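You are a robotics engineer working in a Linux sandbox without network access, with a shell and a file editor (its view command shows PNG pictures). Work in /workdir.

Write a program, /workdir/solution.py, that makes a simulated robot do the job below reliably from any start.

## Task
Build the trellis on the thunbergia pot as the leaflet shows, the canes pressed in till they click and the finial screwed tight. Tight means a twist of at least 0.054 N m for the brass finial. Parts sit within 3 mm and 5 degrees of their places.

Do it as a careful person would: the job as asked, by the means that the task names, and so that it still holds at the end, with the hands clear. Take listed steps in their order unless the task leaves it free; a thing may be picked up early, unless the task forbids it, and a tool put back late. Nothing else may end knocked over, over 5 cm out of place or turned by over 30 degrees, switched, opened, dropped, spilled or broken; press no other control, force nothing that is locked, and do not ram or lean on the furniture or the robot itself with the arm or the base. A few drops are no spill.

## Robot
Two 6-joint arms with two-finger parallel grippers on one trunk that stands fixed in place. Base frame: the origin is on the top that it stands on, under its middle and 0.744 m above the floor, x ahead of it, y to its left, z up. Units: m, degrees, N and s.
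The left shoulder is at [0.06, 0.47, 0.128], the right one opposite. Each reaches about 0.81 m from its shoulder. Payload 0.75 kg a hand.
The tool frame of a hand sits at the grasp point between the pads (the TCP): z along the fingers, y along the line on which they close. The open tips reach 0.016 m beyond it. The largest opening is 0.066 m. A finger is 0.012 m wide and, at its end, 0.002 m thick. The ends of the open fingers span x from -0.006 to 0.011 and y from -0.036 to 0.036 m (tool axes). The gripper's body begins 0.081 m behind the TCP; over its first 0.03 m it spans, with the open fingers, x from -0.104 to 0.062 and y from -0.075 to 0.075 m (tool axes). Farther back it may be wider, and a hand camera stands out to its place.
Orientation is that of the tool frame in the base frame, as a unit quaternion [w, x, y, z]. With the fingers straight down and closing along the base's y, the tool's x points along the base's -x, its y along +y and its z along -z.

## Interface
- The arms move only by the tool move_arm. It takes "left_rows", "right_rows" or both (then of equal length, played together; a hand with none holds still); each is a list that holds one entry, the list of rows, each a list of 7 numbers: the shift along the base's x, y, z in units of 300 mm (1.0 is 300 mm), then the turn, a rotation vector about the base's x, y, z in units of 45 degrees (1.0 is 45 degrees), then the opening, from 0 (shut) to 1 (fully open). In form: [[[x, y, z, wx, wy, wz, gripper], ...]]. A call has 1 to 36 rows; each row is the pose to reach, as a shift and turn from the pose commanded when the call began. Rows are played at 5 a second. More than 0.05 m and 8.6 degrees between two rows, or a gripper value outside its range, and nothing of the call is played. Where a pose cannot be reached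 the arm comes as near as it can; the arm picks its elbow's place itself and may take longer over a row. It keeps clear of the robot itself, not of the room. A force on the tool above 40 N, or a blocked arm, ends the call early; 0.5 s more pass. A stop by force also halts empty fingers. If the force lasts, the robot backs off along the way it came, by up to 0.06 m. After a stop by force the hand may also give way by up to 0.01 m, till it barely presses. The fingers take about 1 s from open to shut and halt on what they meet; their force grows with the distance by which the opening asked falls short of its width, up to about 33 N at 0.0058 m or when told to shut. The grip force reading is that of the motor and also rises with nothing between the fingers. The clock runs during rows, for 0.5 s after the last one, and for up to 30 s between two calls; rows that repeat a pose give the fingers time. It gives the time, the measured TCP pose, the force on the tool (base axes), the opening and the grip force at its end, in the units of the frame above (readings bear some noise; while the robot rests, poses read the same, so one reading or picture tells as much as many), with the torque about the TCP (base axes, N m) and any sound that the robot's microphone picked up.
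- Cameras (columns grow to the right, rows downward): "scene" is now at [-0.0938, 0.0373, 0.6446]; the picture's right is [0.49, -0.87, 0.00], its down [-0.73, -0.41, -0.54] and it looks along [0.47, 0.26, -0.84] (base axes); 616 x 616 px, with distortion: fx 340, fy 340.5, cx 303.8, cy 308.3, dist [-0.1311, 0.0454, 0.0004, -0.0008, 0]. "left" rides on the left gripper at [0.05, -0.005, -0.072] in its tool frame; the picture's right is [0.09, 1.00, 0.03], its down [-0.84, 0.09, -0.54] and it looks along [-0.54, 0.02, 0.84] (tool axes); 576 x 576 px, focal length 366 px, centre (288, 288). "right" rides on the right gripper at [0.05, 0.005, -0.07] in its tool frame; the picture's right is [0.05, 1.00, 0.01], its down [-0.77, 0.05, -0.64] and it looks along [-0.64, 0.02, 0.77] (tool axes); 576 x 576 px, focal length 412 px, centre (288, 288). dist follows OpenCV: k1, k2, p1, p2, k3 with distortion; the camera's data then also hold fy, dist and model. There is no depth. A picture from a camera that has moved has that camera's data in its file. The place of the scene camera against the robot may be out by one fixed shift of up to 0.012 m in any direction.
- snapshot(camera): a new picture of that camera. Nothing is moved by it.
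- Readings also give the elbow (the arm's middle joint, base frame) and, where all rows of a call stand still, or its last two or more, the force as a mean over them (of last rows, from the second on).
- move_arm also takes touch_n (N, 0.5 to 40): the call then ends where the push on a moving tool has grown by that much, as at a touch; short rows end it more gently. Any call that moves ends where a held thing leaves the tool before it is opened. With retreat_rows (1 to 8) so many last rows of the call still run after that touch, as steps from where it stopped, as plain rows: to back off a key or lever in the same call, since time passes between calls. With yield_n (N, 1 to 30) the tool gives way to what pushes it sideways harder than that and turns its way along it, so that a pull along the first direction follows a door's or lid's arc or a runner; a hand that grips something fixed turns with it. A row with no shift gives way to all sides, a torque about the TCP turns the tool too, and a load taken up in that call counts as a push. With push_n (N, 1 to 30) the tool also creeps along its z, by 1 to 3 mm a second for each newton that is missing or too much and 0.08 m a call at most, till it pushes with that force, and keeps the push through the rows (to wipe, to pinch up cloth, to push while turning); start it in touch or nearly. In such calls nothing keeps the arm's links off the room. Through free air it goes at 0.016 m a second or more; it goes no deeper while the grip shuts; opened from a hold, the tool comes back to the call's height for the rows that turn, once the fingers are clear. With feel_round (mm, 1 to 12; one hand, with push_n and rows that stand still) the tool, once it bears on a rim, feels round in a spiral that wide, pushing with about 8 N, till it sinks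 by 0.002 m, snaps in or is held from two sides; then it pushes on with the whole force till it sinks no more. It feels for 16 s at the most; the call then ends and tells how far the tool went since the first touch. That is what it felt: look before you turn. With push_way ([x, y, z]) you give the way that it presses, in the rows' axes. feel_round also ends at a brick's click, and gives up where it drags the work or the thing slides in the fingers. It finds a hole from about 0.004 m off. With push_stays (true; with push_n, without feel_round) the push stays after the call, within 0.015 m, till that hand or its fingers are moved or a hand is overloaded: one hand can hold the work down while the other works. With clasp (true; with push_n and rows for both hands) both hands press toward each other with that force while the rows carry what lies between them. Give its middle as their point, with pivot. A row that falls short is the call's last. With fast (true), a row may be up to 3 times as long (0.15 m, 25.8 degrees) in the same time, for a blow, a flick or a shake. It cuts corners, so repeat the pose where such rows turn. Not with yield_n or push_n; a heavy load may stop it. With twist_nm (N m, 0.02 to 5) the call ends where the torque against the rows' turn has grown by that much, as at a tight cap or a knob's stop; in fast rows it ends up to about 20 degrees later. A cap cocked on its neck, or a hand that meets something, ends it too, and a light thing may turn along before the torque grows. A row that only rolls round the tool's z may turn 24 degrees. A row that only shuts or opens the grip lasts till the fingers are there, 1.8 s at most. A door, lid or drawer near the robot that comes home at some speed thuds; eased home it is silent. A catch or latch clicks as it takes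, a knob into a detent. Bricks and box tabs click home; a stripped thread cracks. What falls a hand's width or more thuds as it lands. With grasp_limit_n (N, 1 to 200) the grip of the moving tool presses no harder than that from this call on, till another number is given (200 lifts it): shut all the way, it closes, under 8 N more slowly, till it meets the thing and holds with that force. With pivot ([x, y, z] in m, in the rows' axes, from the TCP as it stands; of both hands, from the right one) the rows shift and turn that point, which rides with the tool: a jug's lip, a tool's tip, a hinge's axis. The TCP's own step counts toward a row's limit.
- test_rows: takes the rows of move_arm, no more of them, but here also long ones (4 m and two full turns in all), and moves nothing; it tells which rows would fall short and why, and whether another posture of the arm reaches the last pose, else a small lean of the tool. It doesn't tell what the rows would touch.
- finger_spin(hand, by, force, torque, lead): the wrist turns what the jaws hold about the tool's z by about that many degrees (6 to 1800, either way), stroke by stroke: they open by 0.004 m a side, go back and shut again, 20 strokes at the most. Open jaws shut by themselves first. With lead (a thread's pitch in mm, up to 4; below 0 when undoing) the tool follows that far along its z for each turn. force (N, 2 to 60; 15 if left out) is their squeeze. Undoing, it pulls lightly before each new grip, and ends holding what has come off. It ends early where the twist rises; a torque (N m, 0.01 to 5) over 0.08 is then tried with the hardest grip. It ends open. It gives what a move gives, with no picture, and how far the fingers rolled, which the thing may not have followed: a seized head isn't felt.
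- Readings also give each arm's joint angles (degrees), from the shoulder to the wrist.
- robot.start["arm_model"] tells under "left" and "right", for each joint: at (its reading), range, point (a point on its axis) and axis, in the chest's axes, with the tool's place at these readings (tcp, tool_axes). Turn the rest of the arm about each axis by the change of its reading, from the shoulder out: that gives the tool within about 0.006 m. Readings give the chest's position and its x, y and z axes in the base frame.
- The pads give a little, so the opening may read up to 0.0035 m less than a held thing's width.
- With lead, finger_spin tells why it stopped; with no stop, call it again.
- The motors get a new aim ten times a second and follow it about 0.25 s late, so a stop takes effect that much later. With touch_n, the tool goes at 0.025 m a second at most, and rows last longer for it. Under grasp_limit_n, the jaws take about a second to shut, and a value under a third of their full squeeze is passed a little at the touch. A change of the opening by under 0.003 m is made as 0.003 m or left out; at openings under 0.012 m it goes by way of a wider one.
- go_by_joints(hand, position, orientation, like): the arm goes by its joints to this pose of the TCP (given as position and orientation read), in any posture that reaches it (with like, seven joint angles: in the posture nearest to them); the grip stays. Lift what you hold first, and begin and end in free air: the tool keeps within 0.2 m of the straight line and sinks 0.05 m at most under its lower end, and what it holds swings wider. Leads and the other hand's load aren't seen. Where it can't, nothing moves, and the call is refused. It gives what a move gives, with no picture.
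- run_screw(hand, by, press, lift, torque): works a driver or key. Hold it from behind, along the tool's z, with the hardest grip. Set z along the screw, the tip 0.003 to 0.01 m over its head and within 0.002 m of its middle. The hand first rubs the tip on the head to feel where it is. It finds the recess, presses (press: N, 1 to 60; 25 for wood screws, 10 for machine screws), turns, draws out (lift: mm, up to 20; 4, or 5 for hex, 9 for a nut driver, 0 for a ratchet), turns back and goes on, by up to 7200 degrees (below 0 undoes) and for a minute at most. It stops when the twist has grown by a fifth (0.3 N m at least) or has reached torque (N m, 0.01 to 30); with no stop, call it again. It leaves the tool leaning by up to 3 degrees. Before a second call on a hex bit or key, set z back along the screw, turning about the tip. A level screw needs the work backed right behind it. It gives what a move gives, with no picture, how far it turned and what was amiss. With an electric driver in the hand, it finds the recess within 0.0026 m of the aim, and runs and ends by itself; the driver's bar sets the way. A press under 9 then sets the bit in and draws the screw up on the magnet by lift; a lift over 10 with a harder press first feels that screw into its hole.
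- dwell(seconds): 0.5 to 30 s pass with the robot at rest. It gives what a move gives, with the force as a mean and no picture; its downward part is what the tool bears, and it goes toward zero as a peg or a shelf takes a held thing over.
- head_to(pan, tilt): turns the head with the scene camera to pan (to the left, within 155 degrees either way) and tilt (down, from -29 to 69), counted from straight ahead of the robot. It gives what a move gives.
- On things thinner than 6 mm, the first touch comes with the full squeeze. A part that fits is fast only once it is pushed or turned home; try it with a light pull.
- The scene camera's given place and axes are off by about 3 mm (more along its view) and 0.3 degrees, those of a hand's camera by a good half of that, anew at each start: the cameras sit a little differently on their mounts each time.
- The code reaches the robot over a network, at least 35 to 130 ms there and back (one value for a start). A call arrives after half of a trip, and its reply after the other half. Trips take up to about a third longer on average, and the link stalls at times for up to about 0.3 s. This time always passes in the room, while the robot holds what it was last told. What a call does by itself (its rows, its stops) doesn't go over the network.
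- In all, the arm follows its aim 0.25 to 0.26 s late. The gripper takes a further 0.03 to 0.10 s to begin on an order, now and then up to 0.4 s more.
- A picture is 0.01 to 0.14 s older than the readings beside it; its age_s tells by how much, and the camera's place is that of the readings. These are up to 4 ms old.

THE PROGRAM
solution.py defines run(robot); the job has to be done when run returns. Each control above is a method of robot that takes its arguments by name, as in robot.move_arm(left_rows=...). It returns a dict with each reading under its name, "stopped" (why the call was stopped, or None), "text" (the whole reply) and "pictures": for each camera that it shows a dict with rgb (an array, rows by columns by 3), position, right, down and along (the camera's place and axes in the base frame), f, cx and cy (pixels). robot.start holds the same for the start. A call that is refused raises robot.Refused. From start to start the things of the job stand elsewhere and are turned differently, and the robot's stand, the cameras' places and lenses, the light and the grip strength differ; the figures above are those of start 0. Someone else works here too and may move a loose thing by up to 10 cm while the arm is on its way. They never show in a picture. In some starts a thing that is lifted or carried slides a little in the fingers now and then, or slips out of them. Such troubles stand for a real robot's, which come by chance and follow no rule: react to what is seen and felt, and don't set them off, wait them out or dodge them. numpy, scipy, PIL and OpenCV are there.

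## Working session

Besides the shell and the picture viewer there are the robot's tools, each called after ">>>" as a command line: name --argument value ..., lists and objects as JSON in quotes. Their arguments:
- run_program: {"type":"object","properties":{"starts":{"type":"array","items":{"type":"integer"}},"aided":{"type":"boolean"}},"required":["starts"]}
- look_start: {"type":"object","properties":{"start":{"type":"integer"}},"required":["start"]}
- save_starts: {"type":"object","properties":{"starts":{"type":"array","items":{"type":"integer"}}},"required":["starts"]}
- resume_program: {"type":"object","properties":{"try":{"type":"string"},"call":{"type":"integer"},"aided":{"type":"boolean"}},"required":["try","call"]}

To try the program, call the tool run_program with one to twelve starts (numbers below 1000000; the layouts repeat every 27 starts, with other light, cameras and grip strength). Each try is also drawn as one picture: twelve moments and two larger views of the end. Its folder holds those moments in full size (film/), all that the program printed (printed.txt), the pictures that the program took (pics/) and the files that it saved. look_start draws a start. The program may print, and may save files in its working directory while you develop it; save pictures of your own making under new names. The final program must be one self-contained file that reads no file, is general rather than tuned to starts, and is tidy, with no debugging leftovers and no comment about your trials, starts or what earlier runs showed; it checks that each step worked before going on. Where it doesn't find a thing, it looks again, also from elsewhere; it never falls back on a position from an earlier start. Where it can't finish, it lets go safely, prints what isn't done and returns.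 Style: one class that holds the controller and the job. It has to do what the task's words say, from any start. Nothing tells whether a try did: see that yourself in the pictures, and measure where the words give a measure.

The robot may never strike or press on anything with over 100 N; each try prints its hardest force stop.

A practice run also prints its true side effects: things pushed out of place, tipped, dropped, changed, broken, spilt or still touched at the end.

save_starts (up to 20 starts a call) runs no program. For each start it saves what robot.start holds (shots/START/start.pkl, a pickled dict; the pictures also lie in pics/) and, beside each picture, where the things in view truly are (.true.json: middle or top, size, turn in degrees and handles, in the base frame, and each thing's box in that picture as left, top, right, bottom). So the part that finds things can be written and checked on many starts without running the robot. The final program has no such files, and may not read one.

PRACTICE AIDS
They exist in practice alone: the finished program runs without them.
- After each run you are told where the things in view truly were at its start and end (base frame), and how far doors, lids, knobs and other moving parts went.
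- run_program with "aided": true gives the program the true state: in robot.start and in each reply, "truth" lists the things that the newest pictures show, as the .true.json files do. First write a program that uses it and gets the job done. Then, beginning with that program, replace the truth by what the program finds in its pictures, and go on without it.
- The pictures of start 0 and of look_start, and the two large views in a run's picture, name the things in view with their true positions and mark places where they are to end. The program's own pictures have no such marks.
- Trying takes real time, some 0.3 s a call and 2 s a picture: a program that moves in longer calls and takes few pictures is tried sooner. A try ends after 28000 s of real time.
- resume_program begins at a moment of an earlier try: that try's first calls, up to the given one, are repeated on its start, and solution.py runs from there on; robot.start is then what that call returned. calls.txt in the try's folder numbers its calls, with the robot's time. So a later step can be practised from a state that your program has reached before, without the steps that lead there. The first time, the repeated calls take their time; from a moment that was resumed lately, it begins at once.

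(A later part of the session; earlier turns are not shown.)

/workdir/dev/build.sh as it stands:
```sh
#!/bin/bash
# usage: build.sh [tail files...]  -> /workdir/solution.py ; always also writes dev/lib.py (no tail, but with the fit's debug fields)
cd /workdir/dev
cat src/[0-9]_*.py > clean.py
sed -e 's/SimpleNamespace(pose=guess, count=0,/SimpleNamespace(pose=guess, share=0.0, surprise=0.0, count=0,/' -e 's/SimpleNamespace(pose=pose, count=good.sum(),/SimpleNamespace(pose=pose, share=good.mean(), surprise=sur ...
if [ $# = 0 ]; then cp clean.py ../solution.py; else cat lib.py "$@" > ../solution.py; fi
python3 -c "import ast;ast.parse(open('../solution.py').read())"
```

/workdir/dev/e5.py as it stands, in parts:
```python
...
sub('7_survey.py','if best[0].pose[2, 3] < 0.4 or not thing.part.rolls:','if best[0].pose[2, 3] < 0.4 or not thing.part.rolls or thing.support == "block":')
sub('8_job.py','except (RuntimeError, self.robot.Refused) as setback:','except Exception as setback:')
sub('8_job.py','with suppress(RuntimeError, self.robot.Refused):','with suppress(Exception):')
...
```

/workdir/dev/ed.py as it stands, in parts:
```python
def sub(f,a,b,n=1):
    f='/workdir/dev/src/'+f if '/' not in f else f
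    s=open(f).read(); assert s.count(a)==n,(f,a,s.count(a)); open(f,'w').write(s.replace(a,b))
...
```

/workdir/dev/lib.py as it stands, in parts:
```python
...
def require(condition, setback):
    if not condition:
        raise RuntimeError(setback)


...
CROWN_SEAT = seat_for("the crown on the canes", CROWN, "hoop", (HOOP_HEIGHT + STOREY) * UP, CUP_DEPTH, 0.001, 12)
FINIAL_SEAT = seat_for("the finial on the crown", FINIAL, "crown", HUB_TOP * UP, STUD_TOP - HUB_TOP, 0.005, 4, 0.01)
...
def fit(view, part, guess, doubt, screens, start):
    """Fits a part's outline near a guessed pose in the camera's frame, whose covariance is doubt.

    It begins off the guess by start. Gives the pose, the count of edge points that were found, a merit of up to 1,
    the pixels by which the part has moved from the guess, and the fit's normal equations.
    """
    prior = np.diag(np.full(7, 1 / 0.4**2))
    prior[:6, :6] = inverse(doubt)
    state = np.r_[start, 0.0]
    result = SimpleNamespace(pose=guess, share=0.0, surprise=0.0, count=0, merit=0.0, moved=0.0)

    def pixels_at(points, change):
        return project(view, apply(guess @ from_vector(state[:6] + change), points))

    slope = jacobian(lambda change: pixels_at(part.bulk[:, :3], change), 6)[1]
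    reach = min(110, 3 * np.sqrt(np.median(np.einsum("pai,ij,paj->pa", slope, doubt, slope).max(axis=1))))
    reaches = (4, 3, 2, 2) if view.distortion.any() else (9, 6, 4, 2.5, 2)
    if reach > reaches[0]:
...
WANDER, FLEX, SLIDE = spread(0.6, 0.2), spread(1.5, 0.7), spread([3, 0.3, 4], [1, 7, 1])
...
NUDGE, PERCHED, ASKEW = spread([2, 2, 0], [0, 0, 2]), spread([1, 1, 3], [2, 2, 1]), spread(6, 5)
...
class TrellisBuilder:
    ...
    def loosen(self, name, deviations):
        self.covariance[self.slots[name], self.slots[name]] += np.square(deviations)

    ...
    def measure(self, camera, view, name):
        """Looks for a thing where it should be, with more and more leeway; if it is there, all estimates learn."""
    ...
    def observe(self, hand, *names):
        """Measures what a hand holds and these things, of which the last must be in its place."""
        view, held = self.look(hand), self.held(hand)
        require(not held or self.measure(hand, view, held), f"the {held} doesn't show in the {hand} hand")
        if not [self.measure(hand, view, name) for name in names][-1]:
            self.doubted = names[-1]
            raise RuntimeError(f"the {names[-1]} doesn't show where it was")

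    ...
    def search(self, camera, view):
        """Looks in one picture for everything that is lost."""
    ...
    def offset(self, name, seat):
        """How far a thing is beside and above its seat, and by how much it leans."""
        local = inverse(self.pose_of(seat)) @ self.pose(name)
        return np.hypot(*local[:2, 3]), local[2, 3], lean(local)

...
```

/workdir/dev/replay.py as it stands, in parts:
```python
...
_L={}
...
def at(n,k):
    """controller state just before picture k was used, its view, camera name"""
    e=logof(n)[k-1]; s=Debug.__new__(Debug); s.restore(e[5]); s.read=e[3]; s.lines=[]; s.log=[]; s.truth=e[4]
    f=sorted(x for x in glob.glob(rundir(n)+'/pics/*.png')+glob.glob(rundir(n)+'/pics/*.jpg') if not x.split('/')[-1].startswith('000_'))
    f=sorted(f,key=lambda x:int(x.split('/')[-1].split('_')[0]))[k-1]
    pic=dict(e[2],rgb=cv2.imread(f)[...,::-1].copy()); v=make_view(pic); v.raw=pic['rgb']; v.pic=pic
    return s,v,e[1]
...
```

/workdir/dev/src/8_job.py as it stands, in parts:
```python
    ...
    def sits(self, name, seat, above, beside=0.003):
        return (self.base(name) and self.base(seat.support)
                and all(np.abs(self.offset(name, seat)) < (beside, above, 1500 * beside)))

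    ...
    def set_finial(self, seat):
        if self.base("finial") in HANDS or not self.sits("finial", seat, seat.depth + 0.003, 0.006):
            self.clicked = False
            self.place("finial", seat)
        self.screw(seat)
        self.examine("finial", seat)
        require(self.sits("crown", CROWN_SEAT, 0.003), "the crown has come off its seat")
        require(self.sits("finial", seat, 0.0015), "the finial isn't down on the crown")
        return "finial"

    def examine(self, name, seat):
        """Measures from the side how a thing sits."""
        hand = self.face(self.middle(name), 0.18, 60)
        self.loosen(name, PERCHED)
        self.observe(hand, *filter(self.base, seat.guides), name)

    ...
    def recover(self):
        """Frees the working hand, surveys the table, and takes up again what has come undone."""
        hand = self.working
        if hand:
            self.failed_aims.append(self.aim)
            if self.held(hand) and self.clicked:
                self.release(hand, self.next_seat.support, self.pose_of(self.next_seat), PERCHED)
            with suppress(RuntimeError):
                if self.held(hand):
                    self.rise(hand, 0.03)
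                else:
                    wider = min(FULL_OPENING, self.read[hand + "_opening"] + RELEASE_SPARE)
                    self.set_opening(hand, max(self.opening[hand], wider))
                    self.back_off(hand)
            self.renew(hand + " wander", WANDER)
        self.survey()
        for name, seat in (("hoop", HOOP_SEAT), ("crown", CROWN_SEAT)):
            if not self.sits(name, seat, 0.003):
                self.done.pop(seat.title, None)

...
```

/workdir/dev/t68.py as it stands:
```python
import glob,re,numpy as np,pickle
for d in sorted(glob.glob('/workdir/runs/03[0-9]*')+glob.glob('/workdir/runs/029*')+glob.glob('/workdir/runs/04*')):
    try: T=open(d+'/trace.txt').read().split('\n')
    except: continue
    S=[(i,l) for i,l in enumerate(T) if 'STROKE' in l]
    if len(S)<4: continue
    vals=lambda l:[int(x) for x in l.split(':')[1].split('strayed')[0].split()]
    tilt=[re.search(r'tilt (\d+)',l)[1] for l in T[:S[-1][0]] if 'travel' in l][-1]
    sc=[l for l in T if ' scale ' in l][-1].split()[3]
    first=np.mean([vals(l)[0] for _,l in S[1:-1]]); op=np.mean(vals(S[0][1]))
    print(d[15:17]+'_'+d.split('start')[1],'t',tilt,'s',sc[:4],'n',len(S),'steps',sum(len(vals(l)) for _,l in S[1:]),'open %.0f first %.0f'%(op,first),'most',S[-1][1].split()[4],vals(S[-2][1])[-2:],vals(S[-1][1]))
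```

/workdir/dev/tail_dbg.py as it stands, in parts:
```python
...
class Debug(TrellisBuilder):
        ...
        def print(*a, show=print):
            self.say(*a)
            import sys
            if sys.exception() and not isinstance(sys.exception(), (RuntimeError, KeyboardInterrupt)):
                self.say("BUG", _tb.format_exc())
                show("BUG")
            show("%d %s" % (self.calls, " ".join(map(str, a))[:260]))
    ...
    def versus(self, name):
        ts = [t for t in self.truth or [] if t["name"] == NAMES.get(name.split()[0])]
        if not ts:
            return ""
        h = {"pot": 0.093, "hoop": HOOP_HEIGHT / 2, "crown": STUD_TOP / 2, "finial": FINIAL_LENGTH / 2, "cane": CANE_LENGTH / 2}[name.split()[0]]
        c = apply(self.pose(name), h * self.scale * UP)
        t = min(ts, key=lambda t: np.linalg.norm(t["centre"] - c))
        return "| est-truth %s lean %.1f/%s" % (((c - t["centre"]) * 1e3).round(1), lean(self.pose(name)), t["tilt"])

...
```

>>> run_program --starts '[109,110,111,112,113,114,115,116,117,118,119,120]' --aided true

```text
start 109: the program ran to its end; ended at 1140 s after 627 calls; force stops 0; side effects: none; picture: runs/043_start109/film.png
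truly, at the start (base frame, m): thunbergia pot middle [0.241, 0.204, 0.082], turned -136.0 degrees; trellis hoop middle [0.335, 0.441, 0.007], turned 116.0 degrees; trellis crown middle [0.529, 0.362, 0.023], turned 59.0 degrees; trellis cane middle [0.039, 0.209, 0.039], turned -44.0 degrees; trellis cane middle [0.077, 0.165, 0.039], turned -36.0 degrees; trellis cane middle [0.114, 0.121, 0.039], turned -1.0 degrees; trellis cane middle [0.152, 0.077, 0.039], turned -37.0 degrees; trellis cane middle [-0.005, 0.172, 0.039], turned -107.0 degrees; trellis cane middle [0.033, 0.127, 0.039], turned -179.0 degrees; trellis cane middle [0.07, 0.083, 0.039], turned 35.0 degrees; trellis cane middle [0.108, 0.039, 0.039], turned -18.0 degrees; brass finial middle [0.143, -0.068, 0.003], turned -106.0 degrees; leaflet middle [0.664, 0.155, 0.132], turned -135.0 degrees; cane block middle [0.074, 0.124, 0.002], turned -140.0 degrees
truly, at the end (base frame, m): thunbergia pot middle [0.235, 0.21, 0.082], turned -145.0 degrees; trellis hoop middle [0.235, 0.21, 0.15], turned 34.0 degrees; trellis crown middle [0.235, 0.21, 0.254], turned 34.0 degrees; trellis cane middle [0.247, 0.274, 0.192], turned -47.0 degrees; trellis cane middle [0.171, 0.222, 0.192], turned -45.0 degrees; trellis cane middle [0.171, 0.222, 0.104], turned -101.0 degrees; trellis cane middle [0.223, 0.146, 0.192], turned -41.0 degrees; trellis cane middle [0.299, 0.198, 0.192], turned -176.0 degrees; trellis cane middle [0.223, 0.146, 0.104], turned -66.0 degrees; trellis cane middle [0.299, 0.198, 0.104], turned -15.0 degrees; brass finial middle [0.235, 0.21, 0.294], turned -117.0 degrees
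627 The trellis is built.

start 110: the program ran to its end; ended at 1221 s after 722 calls; force stops 0; side effects: none; picture: runs/043_start110/film.png
truly, at the start (base frame, m): thunbergia pot middle [0.209, 0.33, 0.087], turned 155.0 degrees; trellis hoop middle [0.354, 0.124, 0.01], turned 22.0 degrees; trellis crown middle [0.515, 0.324, 0.027], turned -154.0 degrees; trellis cane middle [0.082, 0.241, 0.044], turned -92.0 degrees; trellis cane middle [0.119, 0.195, 0.044], turned -142.0 degrees; trellis cane middle [0.156, 0.15, 0.044], turned -13.0 degrees; trellis cane middle [0.194, 0.105, 0.044], turned 170.0 degrees; trellis cane middle [0.036, 0.203, 0.044], turned -64.0 degrees; trellis cane middle [0.074, 0.158, 0.044], turned -44.0 degrees; trellis cane middle [0.111, 0.113, 0.044], turned 144.0 degrees; trellis cane middle [0.148, 0.067, 0.044], turned 106.0 degrees; brass finial middle [0.334, -0.013, 0.007], turned 24.0 degrees; cane block middle [0.115, 0.154, 0.006], turned -141.0 degrees
truly, at the end (base frame, m): thunbergia pot middle [0.207, 0.333, 0.087], turned 153.0 degrees; trellis hoop middle [0.207, 0.333, 0.156], turned 63.0 degrees; trellis crown middle [0.207, 0.333, 0.262], turned 152.0 degrees; trellis cane middle [0.227, 0.27, 0.199], turned -73.0 degrees; trellis cane middle [0.143, 0.313, 0.199], turned -107.0 degrees; trellis cane middle [0.228, 0.27, 0.109], turned -57.0 degrees; trellis cane middle [0.186, 0.396, 0.109], turned 143.0 degrees; trellis cane middle [0.27, 0.353, 0.199], turned -55.0 degrees; trellis cane middle [0.186, 0.396, 0.199], turned 18.0 degrees; trellis cane middle [0.144, 0.312, 0.109], turned 164.0 degrees; trellis cane middle [0.27, 0.354, 0.109], turned 142.0 degrees; brass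 finial middle [0.207, 0.333, 0.302], turned 152.0 degrees
722 The trellis is built.

start 111: the program ran to its end; ended at 1235 s after 775 calls; force stops 0; side effects: none; picture: runs/043_start111/film.png
truly, at the start (base frame, m): thunbergia pot middle [0.355, 0.155, 0.087], turned 23.0 degrees; trellis hoop middle [0.429, 0.469, 0.012], turned 152.0 degrees; trellis crown middle [0.553, 0.273, 0.028], turned 160.0 degrees; trellis cane middle [0.044, 0.164, 0.044], turned -120.0 degrees; trellis cane middle [0.084, 0.122, 0.044], turned -8.0 degrees; trellis cane middle [0.124, 0.08, 0.044], turned 14.0 degrees; trellis cane middle [0.163, 0.038, 0.044], turned 138.0 degrees; trellis cane middle [0.002, 0.124, 0.044], turned 93.0 degrees; trellis cane middle [0.042, 0.082, 0.044], turned 119.0 degrees; trellis cane middle [0.082, 0.04, 0.044], turned 46.0 degrees; trellis cane middle [0.122, -0.002, 0.044], turned -94.0 degrees; brass finial middle [0.145, -0.103, 0.008], turned 14.0 degrees
truly, at the end (base frame, m): thunbergia pot middle [0.354, 0.161, 0.087], turned 13.0 degrees; trellis hoop middle [0.354, 0.161, 0.154], turned 103.0 degrees; trellis crown middle [0.354, 0.161, 0.259], turned 102.0 degrees; trellis cane middle [0.409, 0.126, 0.197], turned -158.0 degrees; trellis cane middle [0.319, 0.105, 0.109], turned -48.0 degrees; trellis cane middle [0.298, 0.195, 0.109], turned 72.0 degrees; trellis cane middle [0.388, 0.216, 0.109], turned -119.0 degrees; trellis cane middle [0.389, 0.216, 0.197], turned -163.0 degrees; trellis cane middle [0.319, 0.106, 0.197], turned 146.0 degrees; trellis cane middle [0.298, 0.196, 0.197], turned 102.0 degrees; brass finial middle [0.354, 0.161, 0.299], turned 28.0 degrees
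775 The trellis is built.

start 112: the program ran to its end; ended at 1184 s after 675 calls; force stops 0; side effects: none; picture: runs/043_start112/film.png
truly, at the start (base frame, m): thunbergia pot middle [0.194, 0.167, 0.091], turned 7.0 degrees; trellis hoop middle [0.362, 0.401, 0.014], turned -14.0 degrees; trellis crown middle [0.501, 0.171, 0.031], turned 136.0 degrees; trellis cane middle [0.136, 0.02, 0.048], turned -144.0 degrees; trellis cane middle [0.178, -0.022, 0.048], turned 23.0 degrees; trellis cane middle [0.219, -0.063, 0.048], turned 72.0 degrees; trellis cane middle [0.261, -0.105, 0.048], turned -17.0 degrees; trellis cane middle [0.094, -0.022, 0.048], turned -33.0 degrees; trellis cane middle [0.136, -0.063, 0.048], turned 34.0 degrees; trellis cane middle [0.178, -0.105, 0.048], turned -101.0 degrees; trellis cane middle [0.22, -0.146, 0.048], turned 160.0 degrees; brass finial middle [0.041, -0.141, 0.011], turned -1.0 degrees; cane block middle [0.178, -0.063, 0.009], turned -135.0 degrees; leaflet middle [0.697, 0.093, 0.139], turned -131.0 degrees
truly, at the end (base frame, m): thunbergia pot middle [0.192, 0.175, 0.091], turned -4.0 degrees; trellis hoop middle [0.192, 0.175, 0.16], turned -4.0 degrees; trellis crown middle [0.192, 0.175, 0.266], turned 85.0 degrees; trellis cane middle [0.242, 0.219, 0.113], turned 168.0 degrees; trellis cane middle [0.236, 0.125, 0.113], turned -10.0 degrees; trellis cane middle [0.148, 0.225, 0.203], turned 68.0 degrees; trellis cane middle [0.235, 0.124, 0.203], turned -57.0 degrees; trellis cane middle [0.148, 0.225, 0.113], turned -20.0 degrees; trellis cane middle [0.242, 0.218, 0.203], turned 57.0 degrees; trellis cane middle [0.141, 0.131, 0.203], turned -75.0 degrees; trellis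 cane middle [0.141, 0.131, 0.113], turned -124.0 degrees; brass finial middle [0.192, 0.175, 0.307], turned 111.0 degrees
675 The trellis is built.

start 113: the program ran to its end; ended at 1739 s after 1114 calls; force stops 0; side effects: none; picture: runs/043_start113/film.png
truly, at the start (base frame, m): thunbergia pot middle [0.273, 0.061, 0.083], turned -82.0 degrees; trellis hoop middle [0.208, 0.344, 0.006], turned -87.0 degrees; trellis crown middle [0.393, 0.347, 0.023], turned 55.0 degrees; trellis cane middle [0.122, -0.15, 0.04], turned 166.0 degrees; trellis cane middle [0.181, -0.142, 0.04], turned -25.0 degrees; trellis cane middle [0.24, -0.134, 0.04], turned 40.0 degrees; trellis cane middle [0.298, -0.126, 0.04], turned 89.0 degrees; trellis cane middle [0.13, -0.208, 0.04], turned -155.0 degrees; trellis cane middle [0.189, -0.2, 0.04], turned -50.0 degrees; trellis cane middle [0.247, -0.192, 0.04], turned -35.0 degrees; trellis cane middle [0.306, -0.185, 0.04], turned 122.0 degrees; brass finial middle [0.39, -0.187, 0.003], turned 180.0 degrees; cane block middle [0.214, -0.167, 0.002], turned -82.0 degrees
truly, at the end (base frame, m): thunbergia pot middle [0.345, 0.074, 0.083], turned -84.0 degrees; trellis hoop middle [0.345, 0.074, 0.153], turned 96.0 degrees; trellis crown middle [0.345, 0.074, 0.259], turned 95.0 degrees; trellis cane middle [0.293, 0.116, 0.106], turned -143.0 degrees; trellis cane middle [0.387, 0.126, 0.106], turned -77.0 degrees; trellis cane middle [0.397, 0.031, 0.196], turned 44.0 degrees; trellis cane middle [0.388, 0.125, 0.196], turned 131.0 degrees; trellis cane middle [0.397, 0.032, 0.106], turned -71.0 degrees; trellis cane middle [0.293, 0.116, 0.196], turned -90.0 degrees; trellis cane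 middle [0.303, 0.021, 0.106], turned -146.0 degrees; trellis cane middle [0.303, 0.022, 0.196], turned 33.0 degrees; brass finial middle [0.345, 0.074, 0.3], turned -38.0 degrees; cane block middle [0.213, -0.166, 0.002], turned -82.0 degrees
1114 The trellis is built.

start 114: the program ran to its end; ended at 1164 s after 663 calls; force stops 0; side effects: none; picture: runs/043_start114/film.png
truly, at the start (base frame, m): thunbergia pot middle [0.296, 0.15, 0.08], turned 43.0 degrees; trellis hoop middle [0.338, 0.493, 0.008], turned 22.0 degrees; trellis crown middle [0.546, 0.273, 0.024], turned -117.0 degrees; trellis cane middle [0.153, 0.12, 0.04], turned -14.0 degrees; trellis cane middle [0.187, 0.076, 0.04], turned -175.0 degrees; trellis cane middle [0.22, 0.032, 0.04], turned 86.0 degrees; trellis cane middle [0.254, -0.012, 0.04], turned 133.0 degrees; trellis cane middle [0.109, 0.086, 0.04], turned 139.0 degrees; trellis cane middle [0.143, 0.042, 0.04], turned -25.0 degrees; trellis cane middle [0.177, -0.002, 0.04], turned -120.0 degrees; trellis cane middle [0.21, -0.045, 0.04], turned 180.0 degrees; brass finial middle [0.101, 0.287, 0.005], turned -15.0 degrees; cane block middle [0.182, 0.037, 0.004], turned -142.0 degrees
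truly, at the end (base frame, m): thunbergia pot middle [0.292, 0.157, 0.08], turned 39.0 degrees; trellis hoop middle [0.292, 0.157, 0.145], turned -51.0 degrees; trellis crown middle [0.292, 0.157, 0.245], turned -142.0 degrees; trellis cane middle [0.298, 0.219, 0.186], turned -5.0 degrees; trellis cane middle [0.285, 0.095, 0.186], turned -152.0 degrees; trellis cane middle [0.286, 0.095, 0.101], turned 67.0 degrees; trellis cane middle [0.354, 0.15, 0.186], turned 141.0 degrees; trellis cane middle [0.229, 0.163, 0.101], turned 100.0 degrees; trellis cane middle [0.298, 0.219, 0.101], turned 73.0 degrees; trellis cane middle [0.354, 0.151, 0.101], turned -111.0 degrees; trellis cane middle [0.229, 0.164, 0.186], turned -142.0 degrees; brass finial middle [0.292, 0.157, 0.283], turned 156.0 degrees
663 The trellis is built.

start 115: the program ran to its end; ended at 1387 s after 792 calls; force stops 0; side effects: none; picture: runs/043_start115/film.png
truly, at the start (base frame, m): thunbergia pot middle [0.255, 0.042, 0.084], turned -95.0 degrees; trellis hoop middle [0.022, 0.267, 0.011], turned -9.0 degrees; trellis crown middle [0.247, 0.352, 0.027], turned -10.0 degrees; trellis cane middle [0.057, -0.164, 0.043], turned 138.0 degrees; trellis cane middle [0.113, -0.156, 0.043], turned 19.0 degrees; trellis cane middle [0.169, -0.148, 0.043], turned 169.0 degrees; trellis cane middle [0.224, -0.14, 0.043], turned 44.0 degrees; trellis cane middle [0.065, -0.22, 0.043], turned -71.0 degrees; trellis cane middle [0.121, -0.212, 0.043], turned 91.0 degrees; trellis cane middle [0.177, -0.204, 0.043], turned -96.0 degrees; trellis cane middle [0.233, -0.195, 0.043], turned 133.0 degrees; brass finial middle [0.328, -0.082, 0.008], turned -56.0 degrees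; leaflet middle [0.501, 0.423, 0.119], turned -92.0 degrees; cane block middle [0.145, -0.18, 0.007], turned -82.0 degrees
truly, at the end (base frame, m): thunbergia pot middle [0.256, 0.041, 0.084], turned -96.0 degrees; trellis hoop middle [0.256, 0.041, 0.15], turned 174.0 degrees; trellis crown middle [0.256, 0.041, 0.252], turned 173.0 degrees; trellis cane middle [0.305, 0.081, 0.192], turned 140.0 degrees; trellis cane middle [0.215, 0.09, 0.106], turned 51.0 degrees; trellis cane middle [0.305, 0.082, 0.106], turned 94.0 degrees; trellis cane middle [0.206, 0.001, 0.192], turned 4.0 degrees; trellis cane middle [0.216, 0.091, 0.192], turned 8.0 degrees; trellis cane middle [0.206, 0.001, 0.106], turned -58.0 degrees; trellis cane middle [0.296, -0.008, 0.192], turned -151.0 degrees; brass finial middle [0.256, 0.041, 0.291], turned 73.0 degrees; cane block middle [0.143, -0.178, 0.007], turned -82.0 degrees; leaflet middle [0.501, 0.423, 0.119], turned -92.0 degrees
792 The trellis is built.

start 116: the program ran to its end; ended at 1125 s after 658 calls; force stops 0; side effects: none; picture: runs/043_start116/film.png
truly, at the start (base frame, m): thunbergia pot middle [0.26, 0.223, 0.082], turned 118.0 degrees; trellis hoop middle [0.352, 0.471, 0.01], turned -11.0 degrees; trellis crown middle [0.538, 0.275, 0.025], turned 19.0 degrees; trellis cane middle [0.129, 0.112, 0.041], turned -48.0 degrees; trellis cane middle [0.168, 0.072, 0.041], turned 49.0 degrees; trellis cane middle [0.207, 0.033, 0.041], turned -62.0 degrees; trellis cane middle [0.246, -0.007, 0.041], turned 81.0 degrees; trellis cane middle [0.089, 0.073, 0.041], turned 29.0 degrees; trellis cane middle [0.128, 0.033, 0.041], turned -38.0 degrees; trellis cane middle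 [0.167, -0.006, 0.041], turned -39.0 degrees; trellis cane middle [0.206, -0.046, 0.041], turned -29.0 degrees; brass finial middle [0.123, -0.097, 0.006], turned -109.0 degrees; cane block middle [0.167, 0.033, 0.005], turned -136.0 degrees; leaflet middle [0.645, 0.102, 0.121], turned -142.0 degrees
truly, at the end (base frame, m): thunbergia pot middle [0.255, 0.163, 0.082], turned 102.0 degrees; trellis hoop middle [0.255, 0.163, 0.147], turned -79.0 degrees; trellis crown middle [0.255, 0.163, 0.248], turned 10.0 degrees; trellis cane middle [0.203, 0.198, 0.188], turned -66.0 degrees; trellis cane middle [0.22, 0.111, 0.188], turned 29.0 degrees; trellis cane middle [0.202, 0.198, 0.103], turned -109.0 degrees; trellis cane middle [0.29, 0.216, 0.103], turned 46.0 degrees; trellis cane middle [0.307, 0.128, 0.188], turned -42.0 degrees; trellis cane middle [0.22, 0.111, 0.103], turned -101.0 degrees; trellis cane middle [0.29, 0.215, 0.188], turned 11.0 degrees; brass finial middle [0.255, 0.163, 0.287], turned 59.0 degrees
13 Setback with the first cane in the pot: the pot doesn't show where it was
658 The trellis is built.

start 117: the program ran to its end; ended at 1578 s after 974 calls; force stops 0; side effects: none; picture: runs/043_start117/film.png
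truly, at the start (base frame, m): thunbergia pot middle [0.299, 0.063, 0.084], turned 103.0 degrees; trellis hoop middle [0.098, 0.255, 0.009], turned -123.0 degrees; trellis crown middle [0.446, 0.291, 0.025], turned 10.0 degrees; trellis cane middle [0.163, -0.079, 0.042], turned -100.0 degrees; trellis cane middle [0.222, -0.079, 0.042], turned -88.0 degrees; trellis cane middle [0.28, -0.078, 0.042], turned -173.0 degrees; trellis cane middle [0.339, -0.078, 0.042], turned 170.0 degrees; trellis cane middle [0.164, -0.137, 0.042], turned 11.0 degrees; trellis cane middle [0.222, -0.137, 0.042], turned -50.0 degrees; trellis cane middle [0.281, -0.137, 0.042], turned -59.0 degrees; trellis cane middle [0.339, -0.137, 0.042], turned -20.0 degrees; brass finial middle [0.075, -0.113, 0.005], turned 173.0 degrees; cane block middle [0.251, -0.108, 0.004], turned -90.0 degrees
truly, at the end (base frame, m): thunbergia pot middle [0.3, 0.064, 0.084], turned 103.0 degrees; trellis hoop middle [0.3, 0.064, 0.153], turned -77.0 degrees; trellis crown middle [0.3, 0.065, 0.258], turned -167.0 degrees; trellis cane middle [0.356, 0.028, 0.107], turned -89.0 degrees; trellis cane middle [0.244, 0.099, 0.107], turned -149.0 degrees; trellis cane middle [0.265, 0.008, 0.196], turned 82.0 degrees; trellis cane middle [0.335, 0.12, 0.196], turned 78.0 degrees; trellis cane middle [0.244, 0.099, 0.196], turned -7.0 degrees; trellis cane middle [0.264, 0.008, 0.107], turned -154.0 degrees; trellis cane middle [0.356, 0.029, 0.196], turned -89.0 degrees; brass finial middle [0.3, 0.065, 0.299], turned -144.0 degrees; cane block middle [0.251, -0.107, 0.004], turned -90.0 degrees
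164 Setback with the hoop on the canes: the hoop doesn't show where it was
974 The trellis is built.

start 118: the program ran to its end; ended at 1278 s after 746 calls; force stops 0; side effects: none; picture: runs/043_start118/film.png
truly, at the start (base frame, m): thunbergia pot middle [0.197, 0.319, 0.09], turned 143.0 degrees; trellis hoop middle [0.529, 0.431, 0.014], turned 36.0 degrees; trellis crown middle [0.409, 0.191, 0.03], turned -91.0 degrees; trellis cane middle [0.128, 0.066, 0.047], turned -61.0 degrees; trellis cane middle [0.182, 0.042, 0.047], turned 132.0 degrees; trellis cane middle [0.236, 0.018, 0.047], turned 108.0 degrees; trellis cane middle [0.289, -0.006, 0.047], turned -171.0 degrees; trellis cane middle [0.104, 0.013, 0.047], turned -173.0 degrees; trellis cane middle [0.158, -0.011, 0.047], turned -129.0 degrees; trellis cane middle [0.211, -0.035, 0.047], turned 73.0 degrees; trellis cane middle [0.265, -0.059, 0.047], turned -59.0 degrees; brass finial middle [0.35, 0.045, 0.01], turned 120.0 degrees
truly, at the end (base frame, m): thunbergia pot middle [0.172, 0.237, 0.09], turned 133.0 degrees; trellis hoop middle [0.172, 0.237, 0.158], turned -48.0 degrees; trellis crown middle [0.172, 0.237, 0.264], turned -138.0 degrees; trellis cane middle [0.238, 0.234, 0.112], turned -97.0 degrees; trellis cane middle [0.169, 0.171, 0.112], turned 98.0 degrees; trellis cane middle [0.106, 0.24, 0.112], turned 148.0 degrees; trellis cane middle [0.106, 0.24, 0.202], turned 160.0 degrees; trellis cane middle [0.238, 0.234, 0.202], turned -151.0 degrees; trellis cane middle [0.175, 0.303, 0.202], turned 0.0 degrees; trellis cane middle [0.169, 0.171, 0.202], turned -64.0 degrees; brass finial middle [0.172, 0.237, 0.305], turned 115.0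 degrees
13 Setback with the first cane in the pot: the pot doesn't show where it was
746 The trellis is built.

start 119: the program ran to its end; ended at 1275 s after 723 calls; force stops 0; side effects: none; picture: runs/043_start119/film.png
truly, at the start (base frame, m): thunbergia pot middle [0.257, 0.209, 0.083], turned 31.0 degrees; trellis hoop middle [0.3, 0.449, 0.01], turned -46.0 degrees; trellis crown middle [0.55, 0.256, 0.026], turned 117.0 degrees; trellis cane middle [0.138, 0.09, 0.042], turned 67.0 degrees; trellis cane middle [0.175, 0.047, 0.042], turned -116.0 degrees; trellis cane middle [0.213, 0.005, 0.042], turned -25.0 degrees; trellis cane middle [0.25, -0.037, 0.042], turned 29.0 degrees; trellis cane middle [0.096, 0.052, 0.042], turned 157.0 degrees; trellis cane middle [0.133, 0.01, 0.042], turned 139.0 degrees; trellis cane middle [0.17, -0.032, 0.042], turned 21.0 degrees; trellis cane middle [0.208, -0.074, 0.042], turned -67.0 degrees; brass finial middle [-0.108, 0.081, 0.006], turned -130.0 degrees; cane block middle [0.173, 0.008, 0.005], turned -138.0 degrees
truly, at the end (base frame, m): thunbergia pot middle [0.255, 0.215, 0.083], turned 25.0 degrees; trellis hoop middle [0.255, 0.215, 0.149], turned -66.0 degrees; trellis crown middle [0.255, 0.215, 0.251], turned 114.0 degrees; trellis cane middle [0.233, 0.155, 0.104], turned 60.0 degrees; trellis cane middle [0.195, 0.237, 0.104], turned -106.0 degrees; trellis cane middle [0.315, 0.192, 0.19], turned 10.0 degrees; trellis cane middle [0.196, 0.237, 0.19], turned 86.0 degrees; trellis cane middle [0.315, 0.193, 0.104], turned 129.0 degrees; trellis cane middle [0.277, 0.275, 0.104], turned -148.0 degrees; trellis cane middle [0.278, 0.275, 0.19], turned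 43.0 degrees; trellis cane middle [0.233, 0.155, 0.19], turned -44.0 degrees; brass finial middle [0.255, 0.215, 0.29], turned -2.0 degrees
674 Setback with the finial on the crown: the crown has come off its seat
723 The trellis is built.

start 120: the program ran to its end; ended at 1677 s after 1006 calls; force stops 0; side effects: none; picture: runs/043_start120/film.png
truly, at the start (base frame, m): thunbergia pot middle [0.243, -0.014, 0.081], turned 163.0 degrees; trellis hoop middle [0.145, 0.196, 0.006], turned -20.0 degrees; trellis crown middle [0.428, 0.188, 0.022], turned -21.0 degrees; trellis cane middle [0.19, -0.13, 0.039], turned 83.0 degrees; trellis cane middle [0.242, -0.158, 0.039], turned -25.0 degrees; trellis cane middle [0.293, -0.185, 0.039], turned -1.0 degrees; trellis cane middle [0.345, -0.213, 0.039], turned 48.0 degrees; trellis cane middle [0.163, -0.181, 0.039], turned 27.0 degrees; trellis cane middle [0.214, -0.209, 0.039], turned 111.0 degrees; trellis cane middle [0.265, -0.237, 0.039], turned 123.0 degrees; trellis cane middle [0.317, -0.264, 0.039], turned 9.0 degrees; brass finial middle [0.217, -0.276, 0.002], turned -155.0 degrees; cane block middle [0.254, -0.197, 0.001], turned -118.0 degrees
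truly, at the end (base frame, m): thunbergia pot middle [0.243, -0.016, 0.081], turned 162.0 degrees; trellis hoop middle [0.243, -0.016, 0.15], turned 162.0 degrees; trellis crown middle [0.242, -0.016, 0.255], turned 162.0 degrees; trellis cane middle [0.213, 0.043, 0.193], turned 22.0 degrees; trellis cane middle [0.302, 0.014, 0.104], turned 47.0 degrees; trellis cane middle [0.212, 0.042, 0.104], turned 178.0 degrees; trellis cane middle [0.184, -0.047, 0.104], turned 14.0 degrees; trellis cane middle [0.273, -0.075, 0.193], turned 38.0 degrees; trellis cane middle [0.273, -0.075, 0.104], turned 107.0 degrees; trellis cane middle [0.302, 0.014, 0.193], turned -118.0 degrees; trellis cane middle [0.184, -0.046, 0.193], turned 10.0 degrees; brass finial middle [0.242, -0.016, 0.296], turned 150.0 degrees; cane block middle [0.252, -0.2, 0.001], turned -120.0 degrees
97 Setback with the second cane in the pot: the cane 5 didn't go in
1006 The trellis is built.
```

```bash
cd /workdir/dev && grep -E "^ *(6[6-9][0-9]|7[0-9][0-9]) " ../runs/043_start119/trace.txt | grep -v "scene.* ok \|opening\|settle" | sed 's/  */ /g;s/share //;s/surprise/s/;s/est-truth/e/' | cut -c1-170 | head -42; python3 t68.py | grep "^43"
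```

```text
 665 1175.5 call dwell {'seconds': 0.5} | F [0.7, 0.9, 1.3]
 666 1176.7 call dwell {'seconds': 0.5} | F [0.6, 0.2, 1.3]
 667 1177.8 call dwell {'seconds': 0.5} | F [2.1, 0.6, 0.1]
 668 1178.9 call dwell {'seconds': 0.5} | F [1.6, 0.6, 1.1]
 669 1180.0 call dwell {'seconds': 0.5} | F [0.9, 1.4, 0.9]
 670 1181.1 call dwell {'seconds': 0.5} | F [0.7, 0.8, 0.8]
 670 1181.1 STROKE most 10 of 20 : 21 strayed [0.1 0.1 0.1]
 672 1184.0 travel left [171. 236. 323.] tilt 60 q [107. -31. 119. -62. 93. 87.]
 674 1189.7 v100 left hoop FAIL 0.00/0.00/0.00 n 0 s 0 moved [ 0. 0. 0. 0. -0. 0.] | e [-1.9 -2.2 -4.5] lean 0.8/0
 674 1189.7 v100 left crown ok 0.68/0.74/0.80 n 388 s 1 moved [ 3. 0.5 0.8 -0.1 0.3 -2.8] | e [ 2.2 -2.5 -4.9] lean 1.7/0
 674 1189.7 v100 left finial ok 0.93 n 82 s 0 moved [-0.1 -0.1 -0.5 0.1 0.1 -0.1] | e [ 3.2 -2.2 -4.2] lean 1.6/0
 674 1189.7 offset crown 3.7 0.1 1.8
 674 1189.7 Setback with the finial on the crown: the crown has come off its seat
 674 1189.7 RECOVER
 678 1199.7 offset hoop 0.3 -0.8 0.6
 678 1199.7 offset crown 1.7 -1.1 0.7
 678 1199.7 STEP the finial on the crown
 678 1199.7 offset finial 0.4 0.2 0.1
 678 1199.7 travel left [260. 213. 337.] tilt 0 q [ 53. -3. 72. -2. 112. 92.]
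 680 1206.8 v102 left finial ok 0.91 n 122 s 0 moved [-0.3 -0.2 -0.1 0.2 0. 0.4] | e [ 2. -1.8 -5.4] lean 0.3/0
 686 1214.6 v103 left finial ok 0.95 n 162 s 2 moved [ 0.3 -0.3 1.3 0.1 -0.1 -0.2] | e [ 2.1 -2.2 -4.8] lean 0.3/0
 694 1226.5 STROKE most inf of 7 : 0 -3 3 3 1 2 1 strayed [-2.2 0.2 0.7]
 696 1231.3 v104 left finial ok 0.94 n 163 s 0 moved [-0.3 -0.1 0.7 -0.3 -0. 0.5] | e [ 1.9 -2.1 -4.3] lean 0.1/0
 696 1231.3 v104 left crown ok 0.93 n 569 s 1 moved [-0.3 -0.6 0.2 -0.2 -0. -0.4] | e [ 1.8 -1.9 -5.3] lean 0.3/0
 700 1237.2 call dwell {'seconds': 0.5} | F [0.5, 0.5, 1.0]
 701 1238.4 call dwell {'seconds': 0.5} | F [0.7, 1.1, 0.6]
 702 1239.5 call dwell {'seconds': 0.5} | F [1.4, 2.4, 0.8]
 703 1240.7 call dwell {'seconds': 0.5} | F [0.6, 1.3, 0.9]
 704 1241.8 call dwell {'seconds': 0.5} | F [1.0, 0.9, 0.9]
 705 1242.9 call dwell {'seconds': 0.5} | F [0.7, 1.1, 0.5]
 705 1242.9 STROKE most 9 of 20 : 18 strayed [-1.5 -0.1 0.3]
 708 1246.2 v105 left finial ok 0.91 n 160 s 3 moved [-1.9 -0.5 0.1 -0.2 -0.2 0.1] | e [ 2.6 -2. -4.3] lean 0.2/0
 708 1246.2 v105 left crown ok 0.54/0.90 n 566 s 9 moved [-0.3 -0.2 0.2 -0. -0. -3.4] | e [ 2.7 -2. -5.2] lean 0.3/0
 712 1252.3 call dwell {'seconds': 0.5} | F [0.9, 1.6, 2.0]
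 713 1253.4 call dwell {'seconds': 0.5} | F [0.3, 0.8, -0.2]
 714 1254.5 call dwell {'seconds': 0.5} | F [1.7, 1.6, 1.4]
 715 1255.6 call dwell {'seconds': 0.5} | F [0.8, 0.2, 0.9]
 716 1256.8 call dwell {'seconds': 0.5} | F [1.5, 0.8, 1.0]
 717 1257.8 call dwell {'seconds': 0.5} | F [1.7, 0.6, -0.3]
 717 1257.8 STROKE most 9 of 20 : 18 strayed [-1.3 -0.3 0.2]
 719 1260.9 travel left [234. 301. 322.] tilt 60 q [ 1. -45. 127. 56. 81. -78.]
 722 1268.1 v106 left hoop FAIL 0.00/0.00/0.00 n 0 s 0 moved [ 0. -0. 0. 0. -0. -0.] | e [ 1.7 -1.6 -4.7] lean 0.5/0
43_109 t 0 s 0.96 n 12 steps 198 open 1 first 3 most 10 [9, 22] [21]
43_110 t 0 s 0.98 n 13 steps 209 open 2 first 3 most 10 [8, 21] [9, 18]
43_111 t 16 s 0.96 n 16 steps 167 open 0 first 2 most 10 [8, 16] [22]
43_112 t 1 s 0.98 n 12 steps 192 open 2 first 3 most 10 [6, 21] [23]
43_113 t 36 s 0.98 n 27 steps 206 open -2 first -0 most 8 [3, 10] [17]
43_114 t 1 s 0.92 n 13 steps 211 open 2 first 2 most 10 [5, 12] [18]
43_115 t 24 s 0.94 n 20 steps 162 open 1 first 2 most 9 [5, 14] [15]
43_116 t 0 s 0.92 n 11 steps 165 open 0 first 3 most 9 [6, 19] [18]
43_117 t 29 s 0.97 n 23 steps 185 open 2 first 2 most 9 [6, 9] [13]
43_118 t 1 s 0.97 n 13 steps 213 open 0 first 0 most 9 [8, 18] [23]
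43_119 t 0 s 0.94 n 15 steps 203 open 1 first 5 most 9 [18] [18]
43_120 t 30 s 0.97 n 24 steps 163 open 1 first 1 most 8 [10] [16]
```

```bash
cd /workdir/dev && python3 - <<'E'
import glob,re,numpy as np
C=[];F=[]
for d in sorted(glob.glob('/workdir/runs/03[3-9]*')+glob.glob('/workdir/runs/04*')):
    try: T=open(d+'/trace.txt').read().split('\n')
    except: continue
    S=[i for i,l in enumerate(T) if 'STROKE' in l]
    if len(S)<4: continue
    for l in T[S[-1]:]:
        if 'offset crown' in l: C.append([float(x) for x in l.split()[-3:]])
        if 'offset finial' in l: F.append([float(x) for x in l.split()[-3:]])
for n,A in (('crown',C),('finial',F)):
    A=np.array(A); print(n,len(A),'\n',np.percentile(A,[0,5,50,90,95,100],axis=0).T.round(1))
E
```

```text
crown 48 
 [[ 0.1  0.2  0.5  1.   1.2  1.4]
 [-0.3 -0.3  0.5  0.9  0.9  1.1]
 [ 0.1  0.3  0.8  3.   3.3  3.7]]
finial 48 
 [[ 0.   0.1  0.7  1.1  1.2  1.7]
 [-0.6 -0.3  0.2  0.5  0.6  1.5]
 [ 0.1  0.3  0.9  1.5  1.6  1.8]]
```

```bash
cd /workdir/dev && cat > t79.py <<'E'
"""replays the last look at the finial with different leeways"""
from replay import *
from replay import _L
import re
rows={}
for d in sorted(glob.glob('/workdir/runs/03[3-9]*')+glob.glob('/workdir/runs/04*')):
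    try: T=open(d+'/trace.txt').read().split('\n')
    except: continue
    rid=str(int(d.split('/')[-1][:3]))+'_'+d.split('start')[1]
    for i,l in enumerate(T):
        m=re.search(r'v(\d+) (left|right) finial ok',l)
        if not (m and 'offset crown' in T[i+1]): continue
        for tag,pot,flex in (('now',0,0),('pot',1,0),('both',1,1)):
            s,v,c=at(rid,int(m[1])); s.loosen('pot',NUDGE*pot); s.loosen(c+' wander',FLEX*flex)
            ok=[s.measure(c,v,n) for n in ('hoop','crown','finial')]
            r=[*s.offset('crown',CROWN_SEAT),*s.offset('finial',FINIAL_SEAT)]*np.array([1e3,1e3,1]*2); rows.setdefault(tag,[]).append(r)
            if r[0]>2 or r[2]>3.2 or abs(r[4])>1: print(rid,m[1],tag,r.round(1),ok)
    _L.clear()
for t,A in rows.items(): print(t,len(A),*np.percentile(np.abs(A),[50,90,100],axis=0).T.round(1))
E
python3 t79.py 2>&1 | cut -c1-170; rm -f v*.jpg
```

```text
33_48 116 now [0.2 0.5 0.6 0.4 1.5 0.8] [np.False_, np.True_, np.True_]
33_48 116 pot [0.3 0.5 0.6 0.5 1.6 0.4] [np.False_, np.True_, np.True_]
33_48 116 both [0.3 0.5 0.6 0.4 1.4 0.3] [np.False_, np.True_, np.True_]
42_123 112 now [0.3 0.  3.6 0.5 0.3 1.2] [np.True_, np.True_, np.True_]
42_129 120 now [0.8 0.9 6.9 0.4 0.2 0.6] [np.True_, np.True_, np.True_]
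42_129 120 both [0.6 2.3 4.  0.3 0.2 0.7] [np.True_, np.True_, np.True_]
43_116 107 now [ 1.1 -0.3  3.3  0.3  0.2  0.4] [np.False_, np.True_, np.True_]
43_119 100 now [3.7 0.1 1.8 0.1 0.2 0.2] [np.False_, np.True_, np.True_]
43_119 100 pot [3.7 0.6 1.3 0.2 0.2 0.1] [np.False_, np.True_, np.True_]
43_119 100 both [3.6 0.3 1.  0.2 0.2 0.2] [np.False_, np.True_, np.True_]
now 49 [0.5 1.  3.7] [0.5 0.9 1.2] [0.7 3.  6.9] [0.6 1.1 1.7] [0.2 0.6 1.5] [0.7 1.2 1.6]
pot 49 [0.5 1.  3.7] [0.5 0.8 1.7] [0.5 1.8 2.4] [0.6 1.1 1.6] [0.2 0.6 1.6] [0.7 1.3 1.7]
both 49 [0.6 1.  3.6] [0.5 0.8 2.3] [0.5 1.8 4. ] [0.6 1.  1.7] [0.2 0.6 1.4] [0.7 1.2 1.5]
```

```bash
cd /workdir/dev && python3 - <<'E'
from ed import *
sub('8_job.py','''        require(self.sits("crown", CROWN_SEAT, 0.003), "the crown has come off its seat")
        require(self.sits("finial", seat, 0.0015), "the finial isn't down on the crown")
''','''        require(self.sits("crown", CROWN_SEAT, 0.003, 0.005), "the crown has come off its seat")
        require(self.sits("finial", seat, 0.002), "the finial isn't down on the crown")
''')
sub('8_job.py','''        self.loosen(name, PERCHED)
        self.observe(hand, *filter''','''        self.loosen("pot", NUDGE)
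        self.loosen(name, PERCHED)
        self.observe(hand, *filter''')
sub('8_job.py','''            if not self.sits(name, seat, 0.003):
                self.done.pop''','''            if not self.sits(name, seat, 0.003, 0.005):
                self.done.pop''')
E
./build.sh tail_dbg.py; python3 tr.py 43_120 78-97 | cut -c1-150; cat ../runs/043_start113/trace.txt | grep -c "heard: snap"; for d in ../runs/04[23]*; do echo -n "$(grep -c 'snap' $d/trace.txt) "; done; grep -ho "heard: [a-z ,]*" ../runs/04[23]*/trace.txt | sort | uniq -c
```

```text
79 settle [0.7 -3.9 -1.7] [0 1.2 0.6]
80 v020 R cane 5 0.92 n 94 s 1 [0.3 -0.1 -0.4 -0.3 -0.4 -0.2] | e [0.6 2.3 2.9] lean 0.2/1
80 travel R [211 49 177] tilt 9 q [71 34 50 6 90 -50]
83 v021 R cane 5 0.92 n 101 s 2 [0 0.5 0.1 0.4 0 -0.1] | e [-0.7 2.5 3.4] lean 0.6/1
83 v021 R pot 0.93 n 105 s 2 [-0.5 1.6 -0.5 0.1 0 0.3] | e [-0.7 1.8 2.7] lean 0.1/0
85 settle [0.2 2.4 5.1] [0.7 0 -1.6]
86 v022 R cane 5 0.95 n 105 s 2 [-0.1 -0.2 0.3 -0.2 0.1 -0] | e [-0.6 1.8 4] lean 0.2/0
86 v022 R pot 0.92 n 101 s 1 [0.4 0.1 0.2 0 0 0] | e [-0.7 2 2.6] lean 0.1/0
93 settle [1.2 -0.8 -0.4] [-1.1 1.3 1.3] [0.9 0.7 1.4] [0.9 0 -2.2] [-1.3 1.3 0.9] [-1.3 -1.8 -1.9] [0.1 0.4 1.7]
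95 {'push_n': 10} | F [1.1, 2.6, 11.0]
97 v023 R pot 0.94 n 80 s 0 [-0.2 0.1 -0.3 0 0.1 -0.2] | e [-0.7 2 2.6] lean 0.1/0
97 v023 R cane 5 0.95 n 98 s 1 [-0.1 0.4 -0.2 0.1 0 -0.1] | e [0 1.7 3.7] lean 1.6/1
97 Setback with the second cane in the pot: the cane 5 didn't go in
97 RECOVER
--
8
8 8 8 8 8 8 8 8 8 8 8 8 8 8 8 8 8 8 8 8 8 8 8 8     192 heard: snap 
```

```bash
cd /workdir/dev && cp -r src src_final1 && ./build.sh && cd .. && wc -l solution.py && awk 'length>120' solution.py | wc -l && grep -n -i "print(\|open(\|truth\|pickle\|debug\|todo\|trial\|earlier\|^class " solution.py; grep -n "^\s*#" solution.py | cut -c1-130 | grep -v -- "-----"; OMP_NUM_THREADS=1 python3 -c "
import solution; print(solution.run)"; rm -rf __pycache__; cd dev; OMP_NUM_THREADS=1 python3 mock.py "range(5,7)" | cut -c1-100
```

```text
1626 solution.py
0
622:class TrellisBuilder:
1613:                print(f"Setback with {self.next_seat.title}: {setback}")
1622:        print("Not done: " + "; ".join(undone) if undone else "The trellis is built.")
192:# Each part's frame lies in the middle of its foot, z up, with sockets on its x and y axes.
193:# The whole kit comes a few percent larger or smaller; that scale is measured at run time.
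353:    # Near a tilt of -30 degrees the camera sees the held finial end-on, which tells little.
468:        # Where the wall under an edge shows, only the light tells the two apart.
493:        # From close by, the rims of glossy parts mirror their surroundings, so any change of colour counts.
552:            # The seventh unknown is by how many pixels blur and shadow swell the outline.
644:    # One Kalman filter holds the errors of arms and cameras and the pose of every part.
816:            # Leeway has its price, the more so for a slide in the fingers right along the line of sight.
848:    # Moving
947:    # Planning
1123:    # Finding things
1139:            # A place on the table was guessed from this same picture, so the guess itself tells nothing.
1180:            # From afar, leaves can pass for a cane in its seat.
1240:                    # The pot's round rim hides a turn, which the parts on it show.
1264:        # Had the pot been moved meanwhile, that would pass for an error of the arm.
1285:    # Handling
1338:        # The pads have centred the part and squared its axis to them.
1471:    # The job
1491:        # A cane that is hemmed in now may be free later, so the next seat's cost counts most.
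1599:        # The arms hide much in the first picture, so what it shows only serves to get them out of the way.
<function run at 0x7fdce8606840>
5 ca:R20(0.1)>20(2.2) pR20 LLRLRLLRLfi-60:R30(1.8)>60(0.5) fi-25:L25(1.0) arc84 30s over 38/144
6 LLLLLLLLLLfi-60:L30(1.4)>60(0.3) fi-0:L0(1.0) arc84 29s over 68/287
```

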